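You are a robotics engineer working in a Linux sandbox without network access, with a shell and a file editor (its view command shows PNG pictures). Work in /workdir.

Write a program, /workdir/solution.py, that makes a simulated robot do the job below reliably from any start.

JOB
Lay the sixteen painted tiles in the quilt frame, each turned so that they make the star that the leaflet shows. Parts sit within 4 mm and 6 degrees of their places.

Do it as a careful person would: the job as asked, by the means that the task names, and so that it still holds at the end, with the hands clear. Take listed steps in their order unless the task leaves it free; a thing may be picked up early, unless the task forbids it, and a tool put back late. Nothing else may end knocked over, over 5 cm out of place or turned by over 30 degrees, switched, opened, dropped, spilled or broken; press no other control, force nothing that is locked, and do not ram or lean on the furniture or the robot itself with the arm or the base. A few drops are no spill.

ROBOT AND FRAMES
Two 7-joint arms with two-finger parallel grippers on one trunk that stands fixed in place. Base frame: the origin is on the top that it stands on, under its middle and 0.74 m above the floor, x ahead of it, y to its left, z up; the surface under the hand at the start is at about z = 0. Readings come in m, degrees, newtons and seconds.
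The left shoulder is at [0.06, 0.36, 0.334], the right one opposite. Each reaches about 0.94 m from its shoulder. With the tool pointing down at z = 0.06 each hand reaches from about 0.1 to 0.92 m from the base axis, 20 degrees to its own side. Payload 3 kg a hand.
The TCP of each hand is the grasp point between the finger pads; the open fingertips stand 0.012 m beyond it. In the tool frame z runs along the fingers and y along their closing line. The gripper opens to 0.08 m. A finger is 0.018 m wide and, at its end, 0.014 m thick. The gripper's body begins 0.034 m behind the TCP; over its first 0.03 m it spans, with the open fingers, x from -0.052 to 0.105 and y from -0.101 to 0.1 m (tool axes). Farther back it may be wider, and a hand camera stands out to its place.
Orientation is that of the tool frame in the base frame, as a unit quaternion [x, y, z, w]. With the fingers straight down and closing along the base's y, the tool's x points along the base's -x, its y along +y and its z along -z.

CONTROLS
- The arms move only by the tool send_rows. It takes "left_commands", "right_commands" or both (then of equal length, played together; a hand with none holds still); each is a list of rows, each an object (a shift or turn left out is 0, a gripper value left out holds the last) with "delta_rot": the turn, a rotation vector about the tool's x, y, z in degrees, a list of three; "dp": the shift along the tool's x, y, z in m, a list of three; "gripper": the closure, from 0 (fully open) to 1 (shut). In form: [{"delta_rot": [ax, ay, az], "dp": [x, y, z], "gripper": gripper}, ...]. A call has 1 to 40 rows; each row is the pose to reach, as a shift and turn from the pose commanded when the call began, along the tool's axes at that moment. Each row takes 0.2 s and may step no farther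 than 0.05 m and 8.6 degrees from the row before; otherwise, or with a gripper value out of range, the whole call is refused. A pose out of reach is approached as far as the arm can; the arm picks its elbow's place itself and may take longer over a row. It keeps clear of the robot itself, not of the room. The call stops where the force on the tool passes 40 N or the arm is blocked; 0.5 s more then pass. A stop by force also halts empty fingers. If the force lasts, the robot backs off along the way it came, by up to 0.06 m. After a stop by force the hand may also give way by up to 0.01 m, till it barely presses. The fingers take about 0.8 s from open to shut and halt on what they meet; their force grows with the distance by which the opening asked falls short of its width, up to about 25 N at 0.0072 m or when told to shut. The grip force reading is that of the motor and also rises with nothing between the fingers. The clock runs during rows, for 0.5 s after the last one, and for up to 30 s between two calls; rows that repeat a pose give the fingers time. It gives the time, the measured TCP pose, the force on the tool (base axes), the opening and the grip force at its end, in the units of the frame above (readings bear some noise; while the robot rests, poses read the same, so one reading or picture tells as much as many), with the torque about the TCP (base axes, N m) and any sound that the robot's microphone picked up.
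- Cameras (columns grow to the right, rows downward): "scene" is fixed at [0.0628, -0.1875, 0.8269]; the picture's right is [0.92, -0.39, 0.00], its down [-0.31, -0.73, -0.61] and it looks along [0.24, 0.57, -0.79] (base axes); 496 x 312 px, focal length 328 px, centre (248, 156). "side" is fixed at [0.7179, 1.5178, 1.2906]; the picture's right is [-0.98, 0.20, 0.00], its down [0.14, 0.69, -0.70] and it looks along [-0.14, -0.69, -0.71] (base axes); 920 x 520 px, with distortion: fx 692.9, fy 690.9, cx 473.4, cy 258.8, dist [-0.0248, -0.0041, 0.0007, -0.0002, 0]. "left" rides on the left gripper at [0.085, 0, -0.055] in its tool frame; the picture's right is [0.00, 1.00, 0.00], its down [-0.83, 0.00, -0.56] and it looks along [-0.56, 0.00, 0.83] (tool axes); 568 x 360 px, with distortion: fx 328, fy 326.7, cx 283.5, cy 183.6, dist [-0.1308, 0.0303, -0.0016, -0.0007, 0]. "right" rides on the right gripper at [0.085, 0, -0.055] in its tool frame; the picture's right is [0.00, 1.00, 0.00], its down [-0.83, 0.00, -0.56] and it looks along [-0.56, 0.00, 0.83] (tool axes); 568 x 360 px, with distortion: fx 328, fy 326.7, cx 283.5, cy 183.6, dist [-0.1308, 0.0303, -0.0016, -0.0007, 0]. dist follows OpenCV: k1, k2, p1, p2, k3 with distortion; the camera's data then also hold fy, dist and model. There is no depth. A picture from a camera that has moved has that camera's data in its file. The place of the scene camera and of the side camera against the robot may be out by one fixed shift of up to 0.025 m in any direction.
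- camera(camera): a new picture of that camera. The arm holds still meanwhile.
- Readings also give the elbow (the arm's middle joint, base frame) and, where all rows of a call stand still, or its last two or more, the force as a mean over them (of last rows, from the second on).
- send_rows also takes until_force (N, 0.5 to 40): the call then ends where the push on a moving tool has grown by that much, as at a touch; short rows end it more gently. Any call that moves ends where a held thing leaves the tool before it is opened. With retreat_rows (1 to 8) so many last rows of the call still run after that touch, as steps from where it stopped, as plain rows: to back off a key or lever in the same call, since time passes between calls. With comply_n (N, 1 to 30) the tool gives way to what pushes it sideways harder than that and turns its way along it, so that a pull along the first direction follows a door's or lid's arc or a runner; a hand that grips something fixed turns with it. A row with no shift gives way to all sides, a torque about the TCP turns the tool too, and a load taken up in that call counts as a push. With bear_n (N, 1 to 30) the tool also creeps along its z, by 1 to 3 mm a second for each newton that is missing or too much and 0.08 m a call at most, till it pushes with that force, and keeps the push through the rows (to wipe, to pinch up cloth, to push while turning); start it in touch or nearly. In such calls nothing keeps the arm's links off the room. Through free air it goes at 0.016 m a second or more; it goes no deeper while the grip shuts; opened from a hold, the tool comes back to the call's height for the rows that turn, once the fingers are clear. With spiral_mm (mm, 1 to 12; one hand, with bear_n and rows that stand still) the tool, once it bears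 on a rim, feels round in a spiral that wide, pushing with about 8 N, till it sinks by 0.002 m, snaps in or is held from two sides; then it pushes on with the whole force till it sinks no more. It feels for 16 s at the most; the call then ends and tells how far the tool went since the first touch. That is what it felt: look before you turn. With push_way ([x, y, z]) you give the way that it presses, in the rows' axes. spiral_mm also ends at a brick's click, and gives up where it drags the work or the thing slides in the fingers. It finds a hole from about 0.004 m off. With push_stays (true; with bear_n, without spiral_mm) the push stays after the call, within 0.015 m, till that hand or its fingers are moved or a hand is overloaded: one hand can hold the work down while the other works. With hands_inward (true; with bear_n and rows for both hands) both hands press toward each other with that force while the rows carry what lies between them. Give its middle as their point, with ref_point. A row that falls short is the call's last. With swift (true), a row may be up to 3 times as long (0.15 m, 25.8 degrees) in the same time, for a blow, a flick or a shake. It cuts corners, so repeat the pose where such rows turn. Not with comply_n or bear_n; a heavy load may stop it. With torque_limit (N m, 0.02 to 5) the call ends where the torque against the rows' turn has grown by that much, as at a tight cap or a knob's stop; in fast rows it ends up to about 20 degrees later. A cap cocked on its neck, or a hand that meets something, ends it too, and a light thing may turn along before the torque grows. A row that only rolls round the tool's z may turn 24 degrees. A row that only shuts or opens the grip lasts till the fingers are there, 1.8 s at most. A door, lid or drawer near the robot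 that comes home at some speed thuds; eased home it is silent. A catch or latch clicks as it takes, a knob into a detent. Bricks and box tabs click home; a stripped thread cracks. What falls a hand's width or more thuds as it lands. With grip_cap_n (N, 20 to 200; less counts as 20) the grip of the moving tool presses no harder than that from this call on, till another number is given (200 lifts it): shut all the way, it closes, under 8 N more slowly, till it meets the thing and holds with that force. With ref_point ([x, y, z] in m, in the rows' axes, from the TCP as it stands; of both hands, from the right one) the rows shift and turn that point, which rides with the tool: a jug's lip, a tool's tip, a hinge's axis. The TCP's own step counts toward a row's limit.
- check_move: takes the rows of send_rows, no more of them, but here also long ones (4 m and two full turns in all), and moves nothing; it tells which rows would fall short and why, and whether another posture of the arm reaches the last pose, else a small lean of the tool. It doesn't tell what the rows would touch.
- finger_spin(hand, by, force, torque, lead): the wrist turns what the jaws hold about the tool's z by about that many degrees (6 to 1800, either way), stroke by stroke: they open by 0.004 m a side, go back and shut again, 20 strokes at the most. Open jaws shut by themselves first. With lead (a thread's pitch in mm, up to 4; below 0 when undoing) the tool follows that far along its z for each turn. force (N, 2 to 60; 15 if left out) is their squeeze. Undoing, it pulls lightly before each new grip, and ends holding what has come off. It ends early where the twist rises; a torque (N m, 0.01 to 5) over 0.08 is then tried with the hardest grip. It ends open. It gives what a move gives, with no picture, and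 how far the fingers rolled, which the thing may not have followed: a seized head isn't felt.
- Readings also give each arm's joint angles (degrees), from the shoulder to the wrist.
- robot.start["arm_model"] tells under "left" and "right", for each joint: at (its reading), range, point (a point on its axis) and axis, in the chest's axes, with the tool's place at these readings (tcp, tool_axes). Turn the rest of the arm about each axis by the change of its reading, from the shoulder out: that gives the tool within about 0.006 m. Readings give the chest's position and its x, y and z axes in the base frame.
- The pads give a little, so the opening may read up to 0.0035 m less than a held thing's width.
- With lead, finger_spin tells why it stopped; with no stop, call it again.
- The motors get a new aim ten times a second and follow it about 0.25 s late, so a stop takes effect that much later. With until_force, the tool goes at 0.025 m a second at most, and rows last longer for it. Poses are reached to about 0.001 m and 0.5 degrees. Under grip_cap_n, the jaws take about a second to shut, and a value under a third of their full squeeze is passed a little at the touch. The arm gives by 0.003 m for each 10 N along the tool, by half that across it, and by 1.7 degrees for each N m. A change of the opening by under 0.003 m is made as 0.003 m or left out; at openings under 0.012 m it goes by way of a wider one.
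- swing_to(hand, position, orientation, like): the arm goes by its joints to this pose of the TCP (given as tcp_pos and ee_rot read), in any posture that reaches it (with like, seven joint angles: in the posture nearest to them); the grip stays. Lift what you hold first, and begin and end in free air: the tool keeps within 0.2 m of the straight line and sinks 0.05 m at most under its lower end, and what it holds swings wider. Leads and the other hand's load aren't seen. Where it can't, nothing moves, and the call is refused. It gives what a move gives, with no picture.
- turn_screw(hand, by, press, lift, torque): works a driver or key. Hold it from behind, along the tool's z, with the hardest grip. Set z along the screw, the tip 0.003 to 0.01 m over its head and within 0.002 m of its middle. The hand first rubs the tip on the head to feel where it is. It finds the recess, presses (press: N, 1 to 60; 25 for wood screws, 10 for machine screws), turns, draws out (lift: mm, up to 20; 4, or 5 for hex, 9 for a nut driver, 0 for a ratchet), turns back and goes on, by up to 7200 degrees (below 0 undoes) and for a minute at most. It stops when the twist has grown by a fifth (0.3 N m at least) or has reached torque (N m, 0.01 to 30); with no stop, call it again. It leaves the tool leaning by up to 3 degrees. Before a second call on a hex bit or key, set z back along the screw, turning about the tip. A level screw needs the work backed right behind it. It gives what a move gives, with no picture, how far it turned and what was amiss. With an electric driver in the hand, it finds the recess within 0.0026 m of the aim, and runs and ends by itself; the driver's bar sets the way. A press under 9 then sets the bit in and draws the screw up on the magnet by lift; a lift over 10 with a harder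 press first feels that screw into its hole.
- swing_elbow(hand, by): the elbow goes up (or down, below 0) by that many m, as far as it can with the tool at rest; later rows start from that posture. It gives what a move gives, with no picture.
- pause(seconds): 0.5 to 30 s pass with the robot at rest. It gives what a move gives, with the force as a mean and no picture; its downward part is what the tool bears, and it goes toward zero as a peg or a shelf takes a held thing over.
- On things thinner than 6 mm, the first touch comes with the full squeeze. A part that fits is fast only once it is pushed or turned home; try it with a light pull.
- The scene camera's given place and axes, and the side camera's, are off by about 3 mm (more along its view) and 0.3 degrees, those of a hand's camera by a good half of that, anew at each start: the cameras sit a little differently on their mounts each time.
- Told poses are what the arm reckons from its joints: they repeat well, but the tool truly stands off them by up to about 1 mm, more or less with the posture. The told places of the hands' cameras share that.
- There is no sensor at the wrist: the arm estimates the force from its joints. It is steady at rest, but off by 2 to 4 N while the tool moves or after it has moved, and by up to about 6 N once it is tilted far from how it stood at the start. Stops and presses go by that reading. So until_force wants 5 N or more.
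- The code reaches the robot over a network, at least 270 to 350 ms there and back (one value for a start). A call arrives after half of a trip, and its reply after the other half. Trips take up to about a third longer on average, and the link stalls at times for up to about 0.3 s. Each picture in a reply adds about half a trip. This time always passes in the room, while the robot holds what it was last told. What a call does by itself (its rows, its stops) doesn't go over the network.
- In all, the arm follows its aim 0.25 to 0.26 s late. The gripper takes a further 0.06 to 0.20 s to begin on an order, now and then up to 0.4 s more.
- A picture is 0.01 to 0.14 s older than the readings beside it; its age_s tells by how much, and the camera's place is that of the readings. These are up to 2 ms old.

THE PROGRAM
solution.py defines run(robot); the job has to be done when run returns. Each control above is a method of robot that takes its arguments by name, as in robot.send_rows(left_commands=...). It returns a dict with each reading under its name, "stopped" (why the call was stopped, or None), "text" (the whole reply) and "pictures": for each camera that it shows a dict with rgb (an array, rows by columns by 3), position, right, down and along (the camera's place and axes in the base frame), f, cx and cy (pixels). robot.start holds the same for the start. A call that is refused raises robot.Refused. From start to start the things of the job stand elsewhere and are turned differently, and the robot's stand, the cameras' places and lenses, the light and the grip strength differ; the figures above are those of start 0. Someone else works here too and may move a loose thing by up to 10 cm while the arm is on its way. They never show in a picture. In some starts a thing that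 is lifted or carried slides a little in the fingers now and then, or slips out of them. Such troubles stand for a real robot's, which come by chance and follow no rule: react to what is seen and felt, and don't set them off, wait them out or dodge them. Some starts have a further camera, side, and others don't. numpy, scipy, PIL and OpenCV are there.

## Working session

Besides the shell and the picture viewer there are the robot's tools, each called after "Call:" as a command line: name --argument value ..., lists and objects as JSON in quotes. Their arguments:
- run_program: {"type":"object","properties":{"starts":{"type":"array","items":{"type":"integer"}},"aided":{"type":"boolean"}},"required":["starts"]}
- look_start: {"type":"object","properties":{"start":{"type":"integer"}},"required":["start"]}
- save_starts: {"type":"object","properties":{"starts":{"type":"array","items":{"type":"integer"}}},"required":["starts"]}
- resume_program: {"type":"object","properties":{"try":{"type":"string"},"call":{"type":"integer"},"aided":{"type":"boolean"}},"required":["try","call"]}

Start 0 reads:
clock: 0.0
left_tcp_pos: [0.4692, 0.5131, 0.2872]
left_ee_rot: [-0.002, 1.0, 0.0, -0.002]
left_force: [0.0, 0.0, 0.0]
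left_moment: [0.0, 0.0, 0.0]
left_gripper_width: 0.0801
left_gripper_force: 0.0
left_joint angles: [-21.6, -15.7, 1.1, 142.9, 0.3, 53.0, -20.5]
left_elbow: [0.055, 0.356, 0.6611]
right_tcp_pos: [0.5797, 0.0633, 0.2884]
right_ee_rot: [0.001, 1.0, 0.0, 0.0]
right_force: [0.0, 0.0, 0.0]
right_moment: [0.0, 0.0, 0.0]
right_gripper_width: 0.0801
right_gripper_force: 0.0
right_joint angles: [36.4, 23.4, 3.2, 92.8, -1.5, 63.8, 40.1]
right_elbow: [0.219, -0.2371, 0.5911]
chest position: [-0.0001, 0.0, 0.334]
chest axes: [[1.0, 0.0, 0.0], [0.0, 1.0, 0.0], [0.0, 0.0, 1.0]]
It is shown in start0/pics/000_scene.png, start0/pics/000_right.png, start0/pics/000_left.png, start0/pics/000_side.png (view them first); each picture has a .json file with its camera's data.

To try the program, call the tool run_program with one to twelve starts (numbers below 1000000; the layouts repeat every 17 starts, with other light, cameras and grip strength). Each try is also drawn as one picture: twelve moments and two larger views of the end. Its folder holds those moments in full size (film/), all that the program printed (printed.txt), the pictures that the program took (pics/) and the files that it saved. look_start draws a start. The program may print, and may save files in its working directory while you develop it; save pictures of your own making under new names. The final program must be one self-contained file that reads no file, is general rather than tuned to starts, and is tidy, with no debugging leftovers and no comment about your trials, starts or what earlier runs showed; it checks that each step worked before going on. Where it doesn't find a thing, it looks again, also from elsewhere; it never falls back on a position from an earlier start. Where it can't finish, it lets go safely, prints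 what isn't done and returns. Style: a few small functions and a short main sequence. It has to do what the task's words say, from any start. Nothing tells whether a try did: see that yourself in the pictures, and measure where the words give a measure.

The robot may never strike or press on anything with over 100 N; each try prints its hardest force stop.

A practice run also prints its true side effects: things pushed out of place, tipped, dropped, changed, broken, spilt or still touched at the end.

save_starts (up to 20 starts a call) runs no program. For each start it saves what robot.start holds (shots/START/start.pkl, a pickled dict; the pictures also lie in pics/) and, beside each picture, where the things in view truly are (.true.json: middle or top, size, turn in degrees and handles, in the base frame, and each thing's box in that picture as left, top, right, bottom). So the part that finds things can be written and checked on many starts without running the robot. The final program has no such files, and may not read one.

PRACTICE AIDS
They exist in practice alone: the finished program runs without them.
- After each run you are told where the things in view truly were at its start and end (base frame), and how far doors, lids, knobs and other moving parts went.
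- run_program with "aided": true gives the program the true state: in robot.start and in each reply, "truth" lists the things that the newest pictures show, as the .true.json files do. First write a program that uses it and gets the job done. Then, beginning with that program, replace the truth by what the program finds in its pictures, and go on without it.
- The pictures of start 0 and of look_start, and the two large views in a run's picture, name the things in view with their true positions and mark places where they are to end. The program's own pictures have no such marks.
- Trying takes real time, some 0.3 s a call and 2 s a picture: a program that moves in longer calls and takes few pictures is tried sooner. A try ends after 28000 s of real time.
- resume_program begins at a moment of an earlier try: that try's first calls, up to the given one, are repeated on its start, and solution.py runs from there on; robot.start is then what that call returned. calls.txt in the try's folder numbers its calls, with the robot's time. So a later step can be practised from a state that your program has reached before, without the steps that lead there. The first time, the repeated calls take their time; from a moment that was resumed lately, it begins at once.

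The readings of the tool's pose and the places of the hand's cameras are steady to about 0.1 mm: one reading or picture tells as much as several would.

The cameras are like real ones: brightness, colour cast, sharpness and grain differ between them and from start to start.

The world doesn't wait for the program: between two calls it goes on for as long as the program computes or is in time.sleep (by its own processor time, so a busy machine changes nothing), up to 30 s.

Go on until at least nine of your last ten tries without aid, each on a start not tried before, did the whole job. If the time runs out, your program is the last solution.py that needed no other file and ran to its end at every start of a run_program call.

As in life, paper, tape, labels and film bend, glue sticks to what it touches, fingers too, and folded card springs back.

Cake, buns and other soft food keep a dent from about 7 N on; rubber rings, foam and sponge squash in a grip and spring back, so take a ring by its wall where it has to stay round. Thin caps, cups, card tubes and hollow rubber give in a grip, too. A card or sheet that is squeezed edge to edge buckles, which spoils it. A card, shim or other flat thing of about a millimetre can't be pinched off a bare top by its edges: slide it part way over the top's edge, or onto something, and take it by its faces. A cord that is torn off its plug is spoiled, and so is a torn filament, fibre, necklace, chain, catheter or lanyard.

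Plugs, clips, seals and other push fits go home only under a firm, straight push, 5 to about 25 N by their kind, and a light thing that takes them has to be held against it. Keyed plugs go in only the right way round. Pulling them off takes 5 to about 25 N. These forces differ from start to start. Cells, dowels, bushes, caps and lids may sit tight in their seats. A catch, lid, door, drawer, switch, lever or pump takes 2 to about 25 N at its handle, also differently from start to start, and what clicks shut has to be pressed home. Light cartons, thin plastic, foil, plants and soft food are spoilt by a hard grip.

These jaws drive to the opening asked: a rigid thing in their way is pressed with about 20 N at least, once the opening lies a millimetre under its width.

```bash
cd /workdir; ls -laR . | head -50; cat start0/pics/*.json; nproc; free -g; python3 -c "import cv2, scipy, numpy; print(cv2.__version__, scipy.__version__, numpy.__version__)"
```

```text
.:
total 16
drwxr-xr-x  4 agent agent 4096 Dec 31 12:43 .
drwxr-xr-x 22 root  root  4096 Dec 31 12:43 ..
drwxr-xr-x  2 agent agent 4096 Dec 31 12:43 pics
drwxr-xr-x  3 agent agent 4096 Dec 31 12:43 start0

./pics:
total 8
drwxr-xr-x 2 agent agent 4096 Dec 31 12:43 .
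drwxr-xr-x 4 agent agent 4096 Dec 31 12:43 ..

./start0:
total 12
drwxr-xr-x 3 agent agent 4096 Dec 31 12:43 .
drwxr-xr-x 4 agent agent 4096 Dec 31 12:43 ..
drwxr-xr-x 2 agent agent 4096 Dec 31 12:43 pics

./start0/pics:
total 1740
drwxr-xr-x 2 agent agent   4096 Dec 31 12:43 .
drwxr-xr-x 3 agent agent   4096 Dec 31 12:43 ..
-rw-r--r-- 1 agent agent    270 Jan  1  1970 000_left.json
-rw-r--r-- 1 agent agent 361056 Jan  1  1970 000_left.png
-rw-r--r-- 1 agent agent    277 Jan  1  1970 000_right.json
-rw-r--r-- 1 agent agent 364938 Jan  1  1970 000_right.png
-rw-r--r-- 1 agent agent    199 Jan  1  1970 000_scene.json
-rw-r--r-- 1 agent agent 298197 Jan  1  1970 000_scene.png
-rw-r--r-- 1 agent agent    277 Jan  1  1970 000_side.json
-rw-r--r-- 1 agent agent 721006 Jan  1  1970 000_side.png
{"position": [0.3846, 0.5117, 0.3435], "right": [-0.003, 1.0, 0.0006], "down": [0.8285, 0.0022, 0.56], "along": [0.56, 0.0022, -0.8285], "f": 328.0, "cx": 283.5, "cy": 183.6, "fy": 326.7, "dist": [-0.1308, 0.0303, -0.0016, -0.0007, 0], "model": "radial", "age_s": 0.089}{"position": [0.4942, 0.0648, 0.3438], "right": [0.0016, 1.0, -0.0002], "down": [0.8268, -0.0012, 0.5625], "along": [0.5625, -0.0011, -0.8268], "f": 328.0, "cx": 283.5, "cy": 183.6, "fy": 326.7, "dist": [-0.1308, 0.0303, -0.0016, -0.0007, 0], "model": "radial", "age_s": 0.093}{"position": [0.0628, -0.1875, 0.8269], "right": [0.9198, -0.3923, 0.0], "down": [-0.3094, -0.7255, -0.6148], "along": [0.2412, 0.5655, -0.7887], "f": 327.7, "cx": 248.0, "cy": 156.0, "age_s": 0.096}{"position": [0.7179, 1.5178, 1.2906], "right": [-0.9794, 0.2019, 0.0], "down": [0.1432, 0.6946, -0.705], "along": [-0.1424, -0.6905, -0.7092], "f": 692.9, "cx": 473.4, "cy": 258.8, "fy": 690.9, "dist": [-0.0248, -0.0041, 0.0007, -0.0002, 0], "model": "radial",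 "age_s": 0.115}2
               total        used        free      shared  buff/cache   available
Mem:               3           0           3           0           0           3
Swap:              0           0           0
4.12.0 1.16.1 2.3.5
```

View /workdir/start0/pics/000_scene.png

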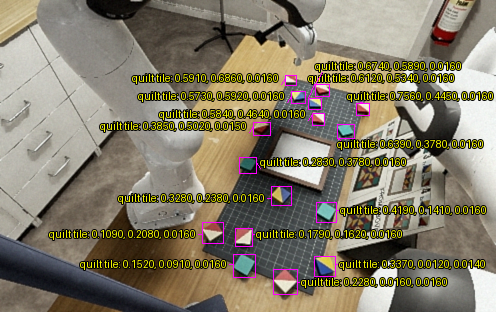

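View /workdir/start0/pics/000_right.png

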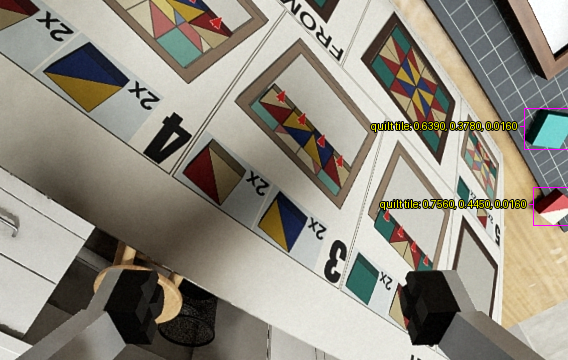

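View /workdir/start0/pics/000_left.png

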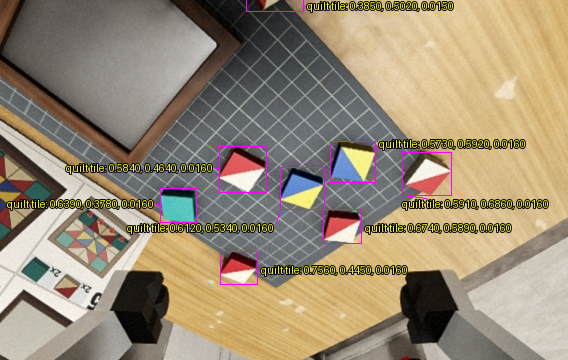

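View /workdir/start0/pics/000_side.png

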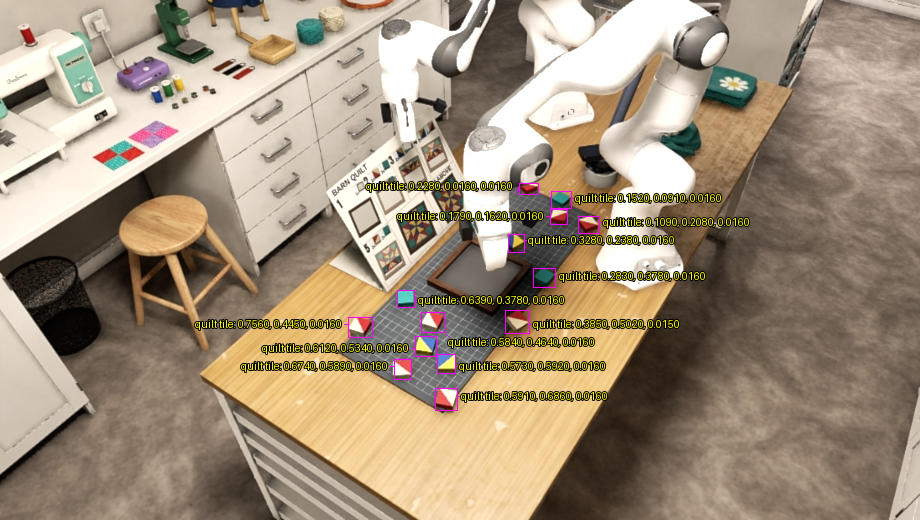

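Call:
save_starts --starts '[0,1,2,3,4,5,6,7,8,9,10,11,12,13,14,15,16]'

```text
shots/0: start.pkl, pics/000_scene.true.json, pics/000_right.true.json, pics/000_left.true.json, pics/000_side.true.json
shots/1: start.pkl, pics/000_scene.true.json, pics/000_right.true.json, pics/000_left.true.json, pics/000_side.true.json
shots/2: start.pkl, pics/000_scene.true.json, pics/000_right.true.json, pics/000_left.true.json, pics/000_side.true.json
shots/3: start.pkl, pics/000_scene.true.json, pics/000_right.true.json, pics/000_left.true.json, pics/000_side.true.json
shots/4: start.pkl, pics/000_scene.true.json, pics/000_right.true.json, pics/000_left.true.json, pics/000_side.true.json
shots/5: start.pkl, pics/000_scene.true.json, pics/000_right.true.json, pics/000_left.true.json, pics/000_side.true.json
shots/6: start.pkl, pics/000_scene.true.json, pics/000_right.true.json, pics/000_left.true.json, pics/000_side.true.json
shots/7: start.pkl, pics/000_scene.true.json, pics/000_right.true.json, pics/000_left.true.json, pics/000_side.true.json
shots/8: start.pkl, pics/000_scene.true.json, pics/000_right.true.json, pics/000_left.true.json, pics/000_side.true.json
shots/9: start.pkl, pics/000_scene.true.json, pics/000_right.true.json, pics/000_left.true.json, pics/000_side.true.json
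shots/10: start.pkl, pics/000_scene.true.json, pics/000_right.true.json, pics/000_left.true.json, pics/000_side.true.json
shots/11: start.pkl, pics/000_scene.true.json, pics/000_right.true.json, pics/000_left.true.json, pics/000_side.true.json
shots/12: start.pkl, pics/000_scene.true.json, pics/000_right.true.json, pics/000_left.true.json, pics/000_side.true.json
shots/13: start.pkl, pics/000_scene.true.json, pics/000_right.true.json, pics/000_left.true.json, pics/000_side.true.json
shots/14: start.pkl, pics/000_scene.true.json, pics/000_right.true.json, pics/000_left.true.json, pics/000_side.true.json
shots/15: start.pkl, pics/000_scene.true.json, pics/000_right.true.json, pics/000_left.true.json, pics/000_side.true.json
shots/16: start.pkl, pics/000_scene.true.json, pics/000_right.true.json, pics/000_left.true.json, pics/000_side.true.json
```

```bash
cd /workdir; ls -la shots/0 shots/0/pics shots/5/pics; cat shots/0/pics/000_scene.true.json; echo; python3 -c "
import pickle
s=pickle.load(open('shots/0/start.pkl','rb'))
for k,v in s.items():
    if k=='pictures':
        for c,p in v.items():
            print(c,{a:(b if a!='rgb' else b.shape) for a,b in p.items()})
    else: print(k,v)
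"
```

```text
shots/0:
total 3072
drwxr-xr-x  3 agent agent    4096 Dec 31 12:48 .
drwxr-xr-x 19 agent agent    4096 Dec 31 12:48 ..
drwxr-xr-x  2 agent agent    4096 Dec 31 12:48 pics
-rw-r--r--  1 agent agent 3131687 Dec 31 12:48 start.pkl

shots/0/pics:
total 1736
drwxr-xr-x 2 agent agent   4096 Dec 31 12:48 .
drwxr-xr-x 3 agent agent   4096 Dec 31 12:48 ..
-rw-r--r-- 1 agent agent    270 Jan  1  1970 000_left.json
-rw-r--r-- 1 agent agent 359396 Jan  1  1970 000_left.png
-rw-r--r-- 1 agent agent   2508 Jan  1  1970 000_left.true.json
-rw-r--r-- 1 agent agent    277 Jan  1  1970 000_right.json
-rw-r--r-- 1 agent agent 370732 Jan  1  1970 000_right.png
-rw-r--r-- 1 agent agent   2335 Jan  1  1970 000_right.true.json
-rw-r--r-- 1 agent agent    199 Jan  1  1970 000_scene.json
-rw-r--r-- 1 agent agent 284650 Jan  1  1970 000_scene.png
-rw-r--r-- 1 agent agent   2735 Jan  1  1970 000_scene.true.json
-rw-r--r-- 1 agent agent    277 Jan  1  1970 000_side.json
-rw-r--r-- 1 agent agent 713475 Jan  1  1970 000_side.png
-rw-r--r-- 1 agent agent   2683 Jan  1  1970 000_side.true.json

shots/5/pics:
total 1744
drwxr-xr-x 2 agent agent   4096 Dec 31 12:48 .
drwxr-xr-x 3 agent agent   4096 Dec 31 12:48 ..
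-rw-r--r-- 1 agent agent    276 Jan  1  1970 000_left.json
-rw-r--r-- 1 agent agent 363220 Jan  1  1970 000_left.png
-rw-r--r-- 1 agent agent   2527 Jan  1  1970 000_left.true.json
-rw-r--r-- 1 agent agent    275 Jan  1  1970 000_right.json
-rw-r--r-- 1 agent agent 360260 Jan  1  1970 000_right.png
-rw-r--r-- 1 agent agent   2440 Jan  1  1970 000_right.true.json
-rw-r--r-- 1 agent agent    197 Jan  1  1970 000_scene.json
-rw-r--r-- 1 agent agent 275674 Jan  1  1970 000_scene.png
-rw-r--r-- 1 agent agent   2703 Jan  1  1970 000_scene.true.json
-rw-r--r-- 1 agent agent    277 Jan  1  1970 000_side.json
-rw-r--r-- 1 agent agent 738955 Jan  1  1970 000_side.png
-rw-r--r-- 1 agent agent   2732 Jan  1  1970 000_side.true.json
{"time_s": 0.0, "things": [{"name": "quilt tile", "centre": [0.639, 0.378, 0.016], "size": [0.04, 0.04, 0.016], "yaw": 84.0, "tilt": 0, "foot_top_z": [0.008, 0.024], "box": [337, 124, 354, 138]}, {"name": "quilt tile", "centre": [0.109, 0.208, 0.016], "size": [0.04, 0.04, 0.016], "yaw": 12.0, "tilt": 0, "foot_top_z": [0.008, 0.024], "box": [202, 222, 223, 243]}, {"name": "quilt tile", "centre": [0.228, 0.016, 0.016], "size": [0.04, 0.04, 0.016], "yaw": 20.0, "tilt": 0, "foot_top_z": [0.008, 0.024], "box": [273, 269, 297, 294]}, {"name": "quilt tile", "centre": [0.152, 0.091, 0.016], "size": [0.04, 0.04, 0.016], "yaw": 38.0, "tilt": 0, "foot_top_z": [0.008, 0.024], "box": [233, 254, 255, 277]}, {"name": "quilt tile", "centre": [0.584, 0.464, 0.016], "size": [0.04, 0.04, 0.016], "yaw": 148.0, "tilt": 0, "foot_top_z": [0.008, 0.024], "box": [312, 113, 324, 125]}, {"name": "quilt tile", "centre": [0.328, 0.238, 0.016], "size": [0.04, 0.04, 0.016], "yaw": -63.0, "tilt": 0, "foot_top_z": [0.008, 0.024], "box": [271, 186, 291, 205]}, {"name": "quilt tile", "centre":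 [0.573, 0.592, 0.016], "size": [0.04, 0.04, 0.016], "yaw": -101.0, "tilt": 0, "foot_top_z": [0.008, 0.024], "box": [291, 91, 305, 103]}, {"name": "quilt tile", "centre": [0.756, 0.445, 0.016], "size": [0.04, 0.04, 0.016], "yaw": 149.0, "tilt": 0, "foot_top_z": [0.008, 0.024], "box": [356, 103, 369, 115]}, {"name": "quilt tile", "centre": [0.179, 0.162, 0.016], "size": [0.04, 0.04, 0.016], "yaw": 61.0, "tilt": 0, "foot_top_z": [0.008, 0.024], "box": [235, 228, 252, 246]}, {"name": "quilt tile", "centre": [0.612, 0.534, 0.016], "size": [0.04, 0.04, 0.016], "yaw": 158.0, "tilt": 0, "foot_top_z": [0.008, 0.024], "box": [308, 98, 321, 109]}, {"name": "quilt tile", "centre": [0.337, 0.012, 0.014], "size": [0.04, 0.04, 0.016], "yaw": 172.0, "tilt": 15, "foot_top_z": [0.0, 0.029], "box": [314, 256, 335, 276]}, {"name": "quilt tile", "centre": [0.385, 0.502, 0.015], "size": [0.04, 0.04, 0.016], "yaw": -151.0, "tilt": 18, "foot_top_z": [0.0, 0.03], "box": [253, 122, 270, 135]}, {"name": "quilt tile", "centre": [0.419, 0.141, 0.016], "size": [0.04, 0.04, 0.016], "yaw": -59.0, "tilt": 0, "foot_top_z": [0.008, 0.024], "box": [316, 202, 336, 222]}, {"name": "quilt tile", "centre": [0.674, 0.589, 0.016], "size": [0.04, 0.04, 0.016], "yaw": 173.0, "tilt": 0, "foot_top_z": [0.008, 0.024], "box": [315, 84, 329, 96]}, {"name": "quilt tile", "centre": [0.591, 0.686, 0.016], "size": [0.04, 0.04, 0.016], "yaw": -25.0, "tilt": 0, "foot_top_z": [0.008, 0.024], "box": [285, 75, 296, 85]}, {"name": "quilt tile", "centre": [0.283, 0.378, 0.016], "size": [0.04, 0.04, 0.016], "yaw": -50.0, "tilt": 0, "foot_top_z": [0.008, 0.024], "box": [239, 157, 256, 173]}]}
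stopped None
text clock: 0.0
left_tcp_pos: [0.4692, 0.5131, 0.2872]
left_ee_rot: [-0.002, 1.0, 0.0, -0.002]
left_force: [0.0, 0.0, 0.0]
left_moment: [0.0, 0.0, 0.0]
left_gripper_width: 0.0801
left_gripper_force: 0.0
left_joint angles: [-21.6, -15.7, 1.1, 142.9, 0.3, 53.0, -20.5]
left_elbow: [0.055, 0.356, 0.6611]
right_tcp_pos: [0.5797, 0.0633, 0.2884]
right_ee_rot: [0.001, 1.0, 0.0, 0.0]
right_force: [0.0, 0.0, 0.0]
right_moment: [0.0, 0.0, 0.0]
right_gripper_width: 0.0801
right_gripper_force: 0.0
right_joint angles: [36.4, 23.4, 3.2, 92.8, -1.5, 63.8, 40.1]
right_elbow: [0.219, -0.2371, 0.5911]
chest position: [-0.0001, 0.0, 0.334]
chest axes: [[1.0, 0.0, 0.0], [0.0, 1.0, 0.0], [0.0, 0.0, 1.0]]
clock 0.0
left_tcp_pos [0.4692, 0.5131, 0.2872]
left_ee_rot [-0.002, 1.0, 0.0, -0.002]
left_force [0.0, 0.0, 0.0]
left_moment [0.0, 0.0, 0.0]
left_gripper_width 0.0801
left_gripper_force 0.0
left_joint angles [-21.6, -15.7, 1.1, 142.9, 0.3, 53.0, -20.5]
left_elbow [0.055, 0.356, 0.6611]
right_tcp_pos [0.5797, 0.0633, 0.2884]
right_ee_rot [0.001, 1.0, 0.0, 0.0]
right_force [0.0, 0.0, 0.0]
right_moment [0.0, 0.0, 0.0]
right_gripper_width 0.0801
right_gripper_force 0.0
right_joint angles [36.4, 23.4, 3.2, 92.8, -1.5, 63.8, 40.1]
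right_elbow [0.219, -0.2371, 0.5911]
chest position [-0.0001, 0.0, 0.334]
chest axes [[1.0, 0.0, 0.0], [0.0, 1.0, 0.0], [0.0, 0.0, 1.0]]
scene {'position': array([ 0.0628, -0.1875,  0.8269]), 'right': array([ 0.9198, -0.3923,  0.    ]), 'down': array([-0.3094, -0.7255, -0.6148]), 'along': array([ 0.2412,  0.5655, -0.7887]), 'f': 327.7, 'cx': 248.0, 'cy': 156.0, 'age_s': 0.096, 'rgb': (312, 496, 3)}
right {'position': array([0.4942, 0.0648, 0.3438]), 'right': array([ 1.6e-03,  1.0e+00, -2.0e-04]), 'down': array([ 0.8268, -0.0012,  0.5625]), 'along': array([ 0.5625, -0.0011, -0.8268]), 'f': 328.0, 'cx': 283.5, 'cy': 183.6, 'fy': 326.7, 'dist': array([-0.1308,  0.0303, -0.0016, -0.0007,  0.    ]), 'model': 'radial', 'age_s': 0.093, 'rgb': (360, 568, 3)}
left {'position': array([0.3846, 0.5117, 0.3435]), 'right': array([-3.e-03,  1.e+00,  6.e-04]), 'down': array([0.8285, 0.0022, 0.56  ]), 'along': array([ 0.56  ,  0.0022, -0.8285]), 'f': 328.0, 'cx': 283.5, 'cy': 183.6, 'fy': 326.7, 'dist': array([-0.1308,  0.0303, -0.0016, -0.0007,  0.    ]), 'model': 'radial', 'age_s': 0.089, 'rgb': (360, 568, 3)}
side {'position': array([0.7179, 1.5178, 1.2906]), 'right': array([-0.9794,  0.2019,  0.    ]), 'down': array([ 0.1432,  0.6946, -0.705 ]), 'along': array([-0.1424, -0.6905, -0.7092]), 'f': 692.9, 'cx': 473.4, 'cy': 258.8, 'fy': 690.9, 'dist': array([-0.0248, -0.0041,  0.0007, -0.0002,  0.    ]), 'model': 'radial', 'age_s': 0.115, 'rgb': (520, 920, 3)}
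arm_model {'left': {'at': [-21.59, -15.74, 1.06, 142.89, 0.29, 53.01, -20.54], 'range': [[-164.0, 164.0], [-99.0, 99.0], [-164.0, 164.0], [6.0, 174.0], [-164.0, 164.0], [-33.0, 179.0], [-209.0, 119.0]], 'point': [[0.06, 0.36, 0.0], [0.06, 0.36, 0.0], [-0.0197, 0.3284, 0.3042], [0.0547, 0.3562, 0.3266], [0.3876, 0.4821, 0.1604], [0.3876, 0.4821, 0.1604], [0.4696, 0.5132, 0.0532]], 'axis': [[0.0, 0.0, -1.0], [-0.368, 0.9298, 0.0], [0.2523, 0.0998, -0.9625], [-0.3513, 0.9362, 0.005], [-0.7452, -0.2829, 0.6039], [-0.3542, 0.9352, 0.0011], [0.0029, 0.0, 1.0]], 'slides': [False, False, False, False, False, False, False], 'tcp': [0.4693, 0.5132, -0.0468], 'tool_axes': [[-1.0, -0.0035, 0.0029], [-0.0035, 1.0, 0.0], [-0.0029, 0.0, -1.0]]}, 'right': {'at': [36.45, 23.44, 3.23, 92.82, -1.48, 63.79, 40.12], 'range': [[-164.0, 164.0], [-99.0, 99.0], [-164.0, 164.0], [6.0, 174.0], [-164.0, 164.0], [-33.0, 179.0], [-209.0, 119.0]], 'point': [[0.06, -0.36, 0.0], [0.06, -0.36, 0.0], [0.1611, -0.2853, 0.29], [0.2191, -0.2367, 0.2572], [0.5121, 0.0068, 0.1615], [0.5121, 0.0068, 0.1615], [0.5795, 0.0633, 0.0545]], 'axis': [[0.0, 0.0, 1.0], [-0.5941, 0.8044, 0.0], [0.32, 0.2363, 0.9175], [-0.6347, 0.7725, 0.0224], [0.6868, 0.5771, -0.4418], [-0.6436, 0.7653, -0.0008], [0.0004, -0.0007, -1.0]], 'slides': [False, False, False, False, False, False, False], 'tcp': [0.5795, 0.0633, -0.0455], 'tool_axes': [[-1.0, 0.001, -0.0004], [0.001, 1.0, -0.0007], [0.0004, -0.0007, -1.0]]}}
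```

```bash
cd /workdir; mkdir -p tmp; cat > tmp/mont.py <<'E'
import pickle, cv2, numpy as np, json
ims=[]
for i in range(17):
    s=pickle.load(open(f'shots/{i}/start.pkl','rb'))
    p=s['pictures']
    print(i,list(p), s['left_tcp_pos'], s['right_tcp_pos'], s['chest position'], p['scene']['position'], p['scene']['along'], p['scene']['rgb'].shape, p['scene']['f'], p['left']['rgb'].shape,p['left']['f'], s['arm_model']['left']['point'][0])
    im=cv2.resize(p['scene']['rgb'][...,::-1],(620,390))
    cv2.putText(im,str(i),(5,25),0,1,(0,0,255),2)
    ims.append(im)
ims.append(np.zeros_like(ims[0]))
for k in range(2):
    cv2.imwrite(f'tmp/m{k}.png',np.vstack([np.hstack(ims[k*9+r*3:k*9+r*3+3]) for r in range(3)]))
E
python3 tmp/mont.py
```

```text
0 ['scene', 'right', 'left', 'side'] [0.4692, 0.5131, 0.2872] [0.5797, 0.0633, 0.2884] [-0.0001, 0.0, 0.334] [ 0.0628 -0.1875  0.8269] [ 0.2412  0.5655 -0.7887] (312, 496, 3) 327.7 (360, 568, 3) 328.0 [0.06, 0.36, 0.0]
1 ['scene', 'right', 'left', 'side'] [0.3918, 0.4342, 0.3013] [0.5551, 0.0693, 0.3014] [-0.0002, 0.0001, 0.334] [-0.0434 -0.1694  0.8012] [ 0.4428  0.4206 -0.7918] (312, 496, 3) 322.7 (360, 568, 3) 328.0 [0.06, 0.36, 0.0]
2 ['scene', 'right', 'left', 'side'] [0.3863, 0.4108, 0.2689] [0.5846, 0.0518, 0.2618] [0.0001, -0.0, 0.3344] [0.6133 1.0303 0.7816] [-0.0533 -0.6512 -0.757 ] (312, 496, 3) 308.9 (360, 568, 3) 328.0 [0.06, 0.36, 0.0]
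3 ['scene', 'right', 'left', 'side'] [0.3451, 0.4651, 0.3162] [0.5528, 0.0878, 0.3509] [-0.0, 0.0, 0.334] [0.5922 1.018  0.601 ] [-0.15   -0.8133 -0.5622] (312, 496, 3) 391.6 (360, 568, 3) 328.0 [0.06, 0.36, 0.0]
4 ['scene', 'right', 'left', 'side'] [0.382, 0.5527, 0.2663] [0.5496, 0.104, 0.2869] [0.0002, -0.0002, 0.3339] [-0.1336 -0.0936  0.796 ] [ 0.5214  0.3448 -0.7806] (312, 496, 3) 324.8 (360, 568, 3) 328.0 [0.06, 0.36, 0.0]
5 ['scene', 'right', 'left', 'side'] [0.3925, 0.5082, 0.2552] [0.5113, 0.0462, 0.3245] [0.0001, 0.0001, 0.334] [0.711  1.6952 1.0332] [-0.1264 -0.8066 -0.5775] (312, 496, 3) 428.6 (360, 568, 3) 328.0 [0.06, 0.36, 0.0]
6 ['scene', 'right', 'left', 'side'] [0.4365, 0.4705, 0.3575] [0.58, 0.0579, 0.2823] [0.0001, 0.0001, 0.3341] [0.4868 0.9926 0.6483] [-0.0481 -0.7636 -0.6439] (312, 496, 3) 373.6 (360, 568, 3) 328.0 [0.06, 0.36, 0.0]
7 ['scene', 'right', 'left', 'side'] [0.3643, 0.5553, 0.2716] [0.5576, 0.0445, 0.3204] [0.0, -0.0001, 0.3341] [0.6192 1.0579 0.667 ] [-0.1801 -0.7204 -0.6697] (312, 496, 3) 318.2 (360, 568, 3) 328.0 [0.06, 0.36, 0.0]
8 ['scene', 'right', 'left', 'side'] [0.4527, 0.4964, 0.3381] [0.5239, 0.1025, 0.2489] [0.0, -0.0001, 0.3342] [0.731  0.9272 0.7152] [-0.2834 -0.6541 -0.7013] (312, 496, 3) 327.5 (360, 568, 3) 328.0 [0.06, 0.36, 0.0]
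9 ['scene', 'right', 'left', 'side'] [0.3801, 0.5208, 0.3101] [0.4842, 0.026, 0.3518] [0.0, -0.0, 0.334] [0.7634 1.6319 0.9794] [-0.2032 -0.8197 -0.5355] (312, 496, 3) 428.6 (360, 568, 3) 328.0 [0.06, 0.36, 0.0]
10 ['scene', 'right', 'left', 'side'] [0.3729, 0.5583, 0.2481] [0.6184, 0.0986, 0.2664] [0.0001, 0.0001, 0.334] [0.8013 0.56   0.8921] [-0.4385 -0.2817 -0.8534] (312, 496, 3) 294.4 (360, 568, 3) 328.0 [0.06, 0.36, 0.0]
11 ['scene', 'right', 'left', 'side'] [0.3683, 0.5685, 0.3557] [0.608, 0.0607, 0.261] [-0.0001, -0.0, 0.3341] [0.8543 0.5438 0.8233] [-0.5295 -0.2323 -0.8159] (312, 496, 3) 300.4 (360, 568, 3) 328.0 [0.06, 0.36, 0.0]
12 ['scene', 'right', 'left', 'side'] [0.3762, 0.4929, 0.3429] [0.5578, 0.0476, 0.2919] [0.0, -0.0001, 0.334] [0.7633 1.0191 0.6025] [-0.2918 -0.7712 -0.5658] (312, 496, 3) 360.1 (360, 568, 3) 328.0 [0.06, 0.36, 0.0]
13 ['scene', 'right', 'left', 'side'] [0.4219, 0.5367, 0.3425] [0.5244, 0.0394, 0.3115] [0.0, -0.0001, 0.3341] [1.0664 0.8741 1.0209] [-0.5148 -0.4512 -0.729 ] (312, 496, 3) 423.4 (360, 568, 3) 328.0 [0.06, 0.36, 0.0]
14 ['scene', 'right', 'left', 'side'] [0.3693, 0.5031, 0.3115] [0.5583, 0.014, 0.3443] [0.0, -0.0, 0.334] [-0.1137 -0.078   0.792 ] [ 0.5421  0.3166 -0.7784] (312, 496, 3) 313.5 (360, 568, 3) 328.0 [0.06, 0.36, 0.0]
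15 ['scene', 'right', 'left', 'side'] [0.3707, 0.5602, 0.2555] [0.5378, 0.0991, 0.3469] [0.0001, 0.0001, 0.334] [0.7663 1.0092 0.6426] [-0.2604 -0.7304 -0.6314] (312, 496, 3) 320.9 (360, 568, 3) 328.0 [0.06, 0.36, 0.0]
16 ['scene', 'right', 'left', 'side'] [0.4595, 0.5223, 0.3579] [0.5791, 0.0112, 0.3504] [-0.0, -0.0001, 0.334] [-0.1829  0.0751  0.8023] [ 0.5972  0.1542 -0.7871] (312, 496, 3) 299.0 (360, 568, 3) 328.0 [0.06, 0.36, 0.0]
```

View /workdir/tmp/m0.png

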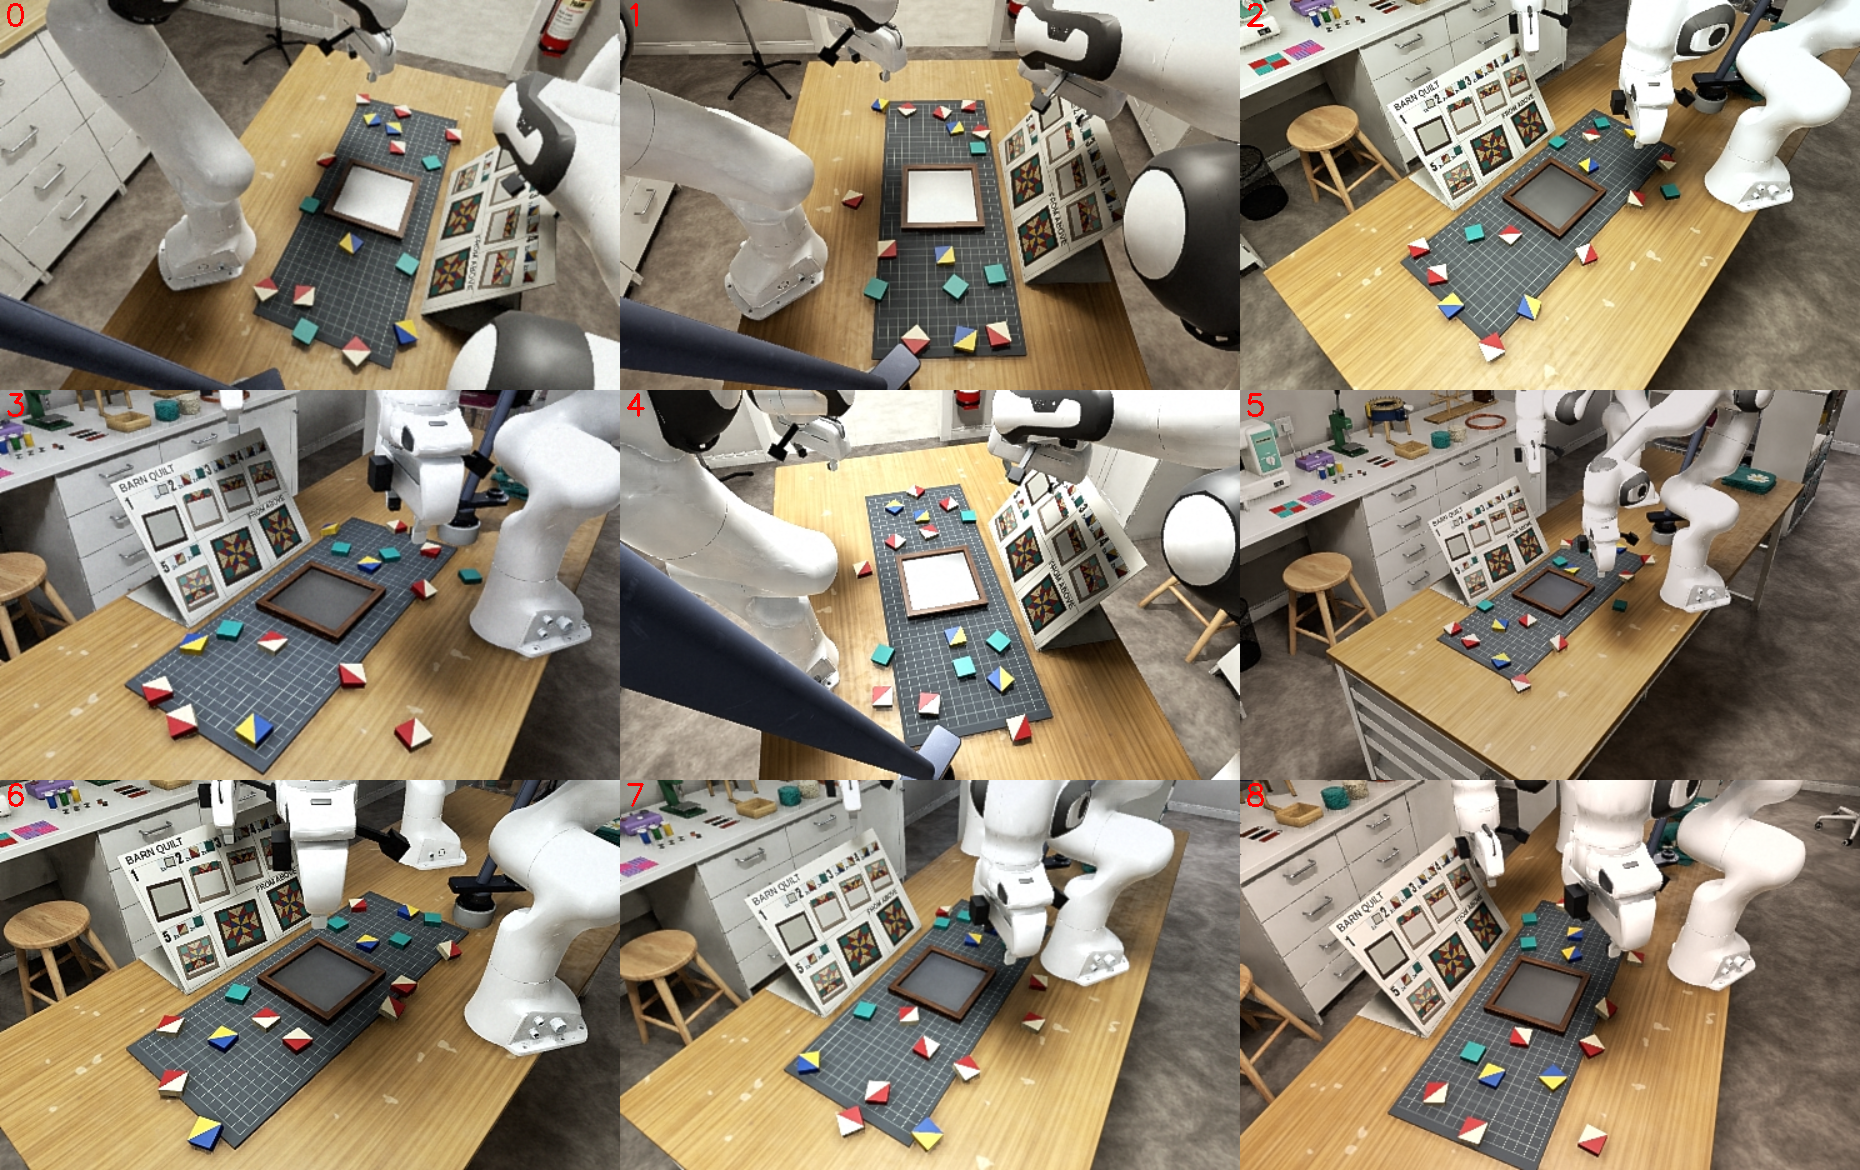

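View /workdir/tmp/m1.png

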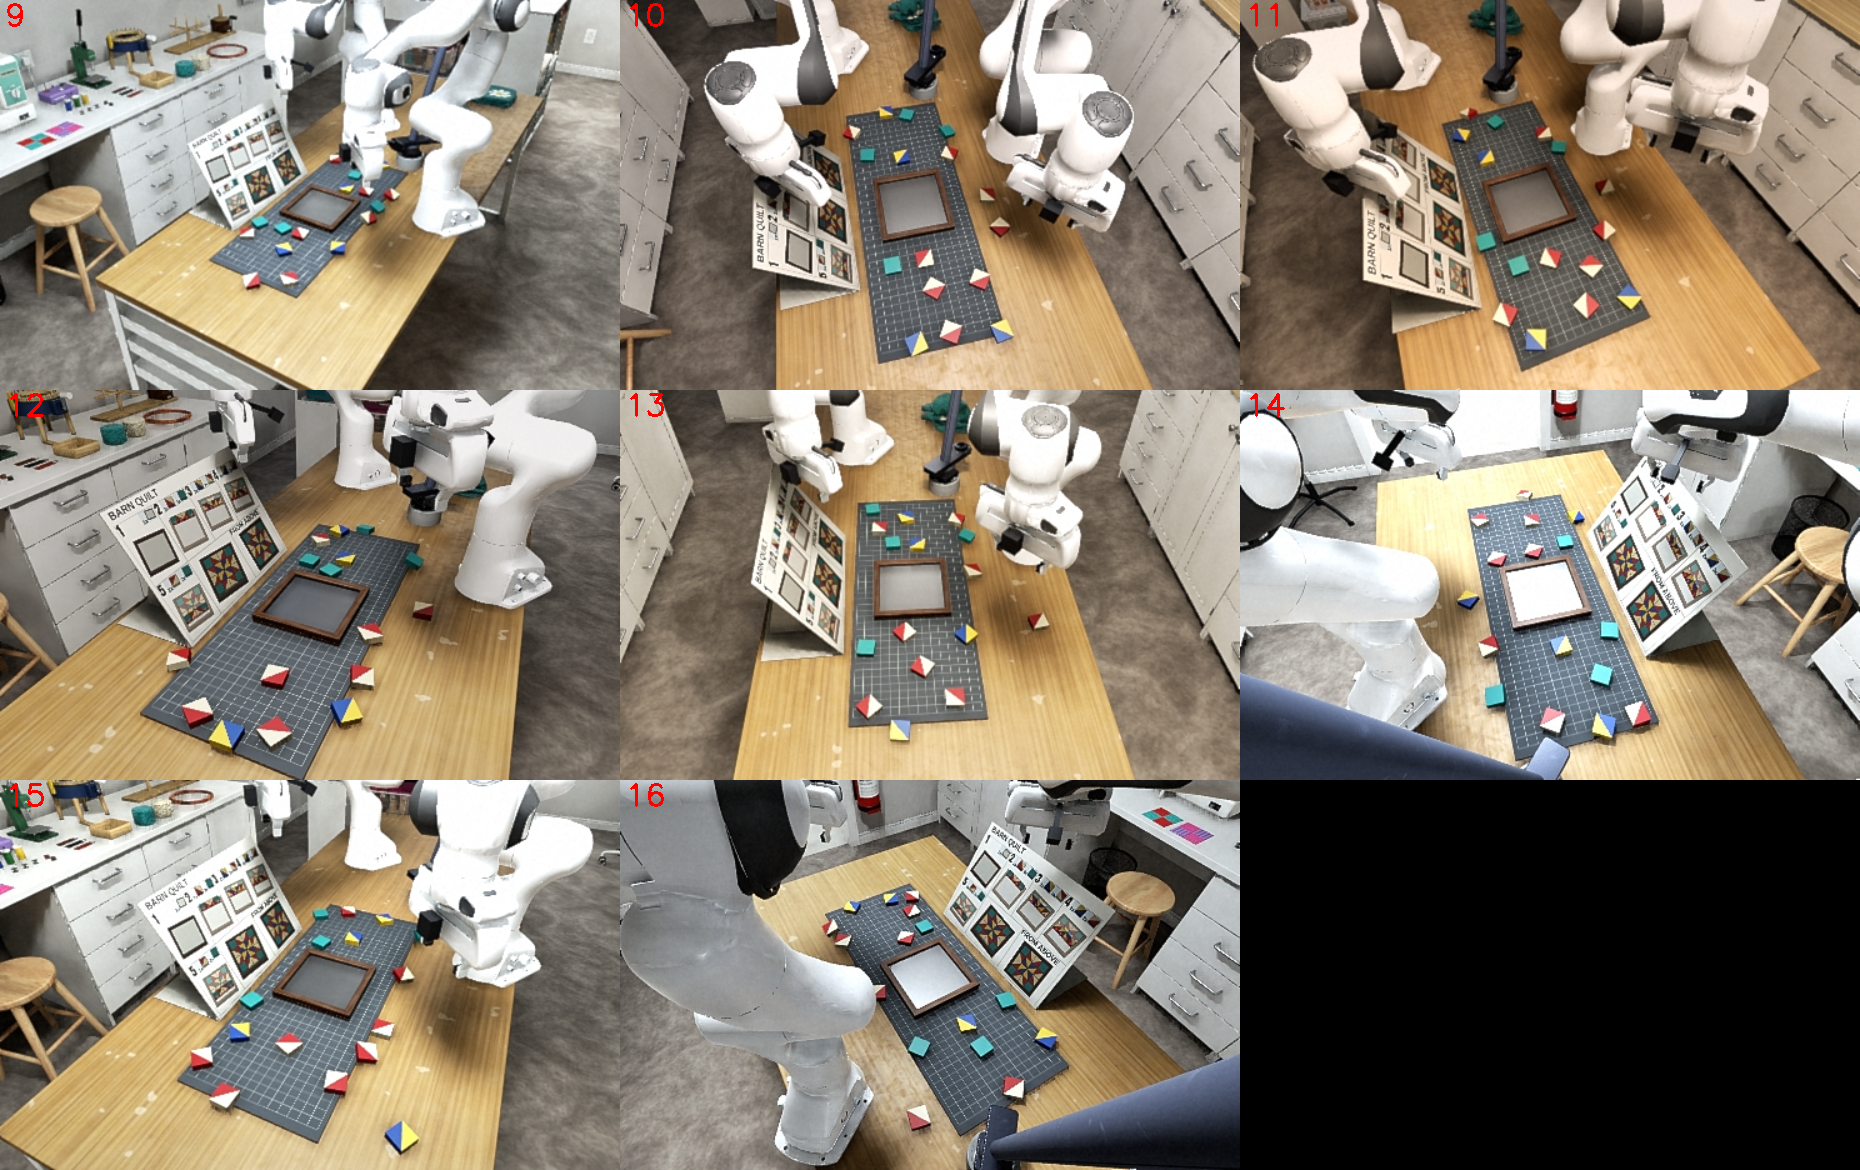

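```bash
cd /workdir; cat > tmp/lay.py <<'E'
import pickle, cv2, numpy as np, json
img=np.full((1000,1100,3),255,np.uint8)
P=lambda x,y:(int(950-y*1000),int(900-x*1000))
names=set()
for i in range(17):
    T={}
    for c in ['scene','side','left','right']:
        for t in json.load(open(f'shots/{i}/pics/000_{c}.true.json'))['things']:
            names.add(t['name'])
            T[tuple(t['centre'])]=t
    C=np.array(list(T))
    d=np.linalg.norm(C[:,None,:2]-C[None,:,:2],axis=2)+np.eye(len(C))
    r=np.linalg.norm(C[:,:2]-[.06,.36],axis=1)
    print(i,len(T),'mind %.3f'%d.min(),'r %.3f %.3f'%(r.min(),r.max()),'tilts',[t['tilt'] for t in T.values() if t['tilt']>0],'low',sum(C[:,2]<0.01))
    for t in T.values():
        x,y,z=t['centre'];a=np.radians(t['yaw'])
        pts=np.array([P(x+.02*(np.cos(a)*u-np.sin(a)*v),y+.02*(np.sin(a)*u+np.cos(a)*v)) for u,v in[(1,1),(1,-1),(-1,-1),(-1,1)]])
        cv2.polylines(img,[pts],True,(0,0,255) if t['tilt']>2 else (255,0,0) if z<0.012 else (0,128,0))
print(names)
for s in [(.06,.36),(.06,-.36),(0,0)]:
    cv2.circle(img,P(*s),5,(0,0,0),-1)
for r in (.15,.2,.3,.4,.5,.6,.7): cv2.circle(img,P(.06,.36),int(r*1000),(200,200,200))
for r in (.6,.7,.8,.9): cv2.circle(img,P(.06,-.36),int(r*1000),(200,200,0))
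cv2.imwrite('tmp/lay.png',img)
E
python3 tmp/lay.py; cat shots/0/pics/000_left.true.json | head -c 900
```

```text
0 16 mind 0.070 r 0.160 0.701 tilts [15, 18] low 0
1 16 mind 0.066 r 0.194 0.653 tilts [11] low 1
2 16 mind 0.069 r 0.178 0.831 tilts [16, 17, 11, 24, 11] low 1
3 16 mind 0.069 r 0.166 0.665 tilts [16, 19, 13, 16] low 2
4 16 mind 0.068 r 0.171 0.612 tilts [18, 11] low 2
5 16 mind 0.064 r 0.193 0.746 tilts [16, 19, 15] low 1
6 16 mind 0.064 r 0.199 0.642 tilts [14, 12, 18] low 0
7 16 mind 0.066 r 0.132 0.692 tilts [18, 12, 11, 13] low 2
8 16 mind 0.072 r 0.156 0.705 tilts [15, 13] low 2
9 16 mind 0.061 r 0.178 0.636 tilts [14, 11, 16, 19] low 0
10 16 mind 0.070 r 0.192 0.646 tilts [16] low 2
11 16 mind 0.071 r 0.137 0.624 tilts [17] low 1
12 16 mind 0.070 r 0.180 0.714 tilts [14, 11, 12, 12, 19] low 1
13 16 mind 0.070 r 0.173 0.668 tilts [12, 13, 11] low 1
14 16 mind 0.075 r 0.178 0.661 tilts [17, 14, 12, 13] low 1
15 16 mind 0.082 r 0.177 0.741 tilts [12, 13, 11] low 2
16 16 mind 0.068 r 0.201 0.644 tilts [18] low 1
{'quilt tile'}
{"time_s": 0.0, "things": [{"name": "quilt tile", "centre": [0.639, 0.378, 0.016], "size": [0.04, 0.04, 0.016], "yaw": 84.0, "tilt": 0, "foot_top_z": [0.008, 0.024], "box": [160, 188, 196, 222]}, {"name": "quilt tile", "centre": [0.109, 0.208, 0.016], "size": [0.04, 0.04, 0.016], "yaw": 12.0, "tilt": 0, "foot_top_z": [0.008, 0.024]}, {"name": "quilt tile", "centre": [0.228, 0.016, 0.016], "size": [0.04, 0.04, 0.016], "yaw": 20.0, "tilt": 0, "foot_top_z": [0.008, 0.024]}, {"name": "quilt tile", "centre": [0.152, 0.091, 0.016], "size": [0.04, 0.04, 0.016], "yaw": 38.0, "tilt": 0, "foot_top_z": [0.008, 0.024]}, {"name": "quilt tile", "centre": [0.584, 0.464, 0.016], "size": [0.04, 0.04, 0.016], "yaw": 148.0, "tilt": 0, "foot_top_z":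 [0.008, 0.024], "box": [219, 146, 266, 192]}, {"name": "quilt tile", "centre": [0.328, 0.238, 0.016], "size": [0.04, 0.04, 0.016], "yaw": -63.0, "tilt": 0, "foo
```

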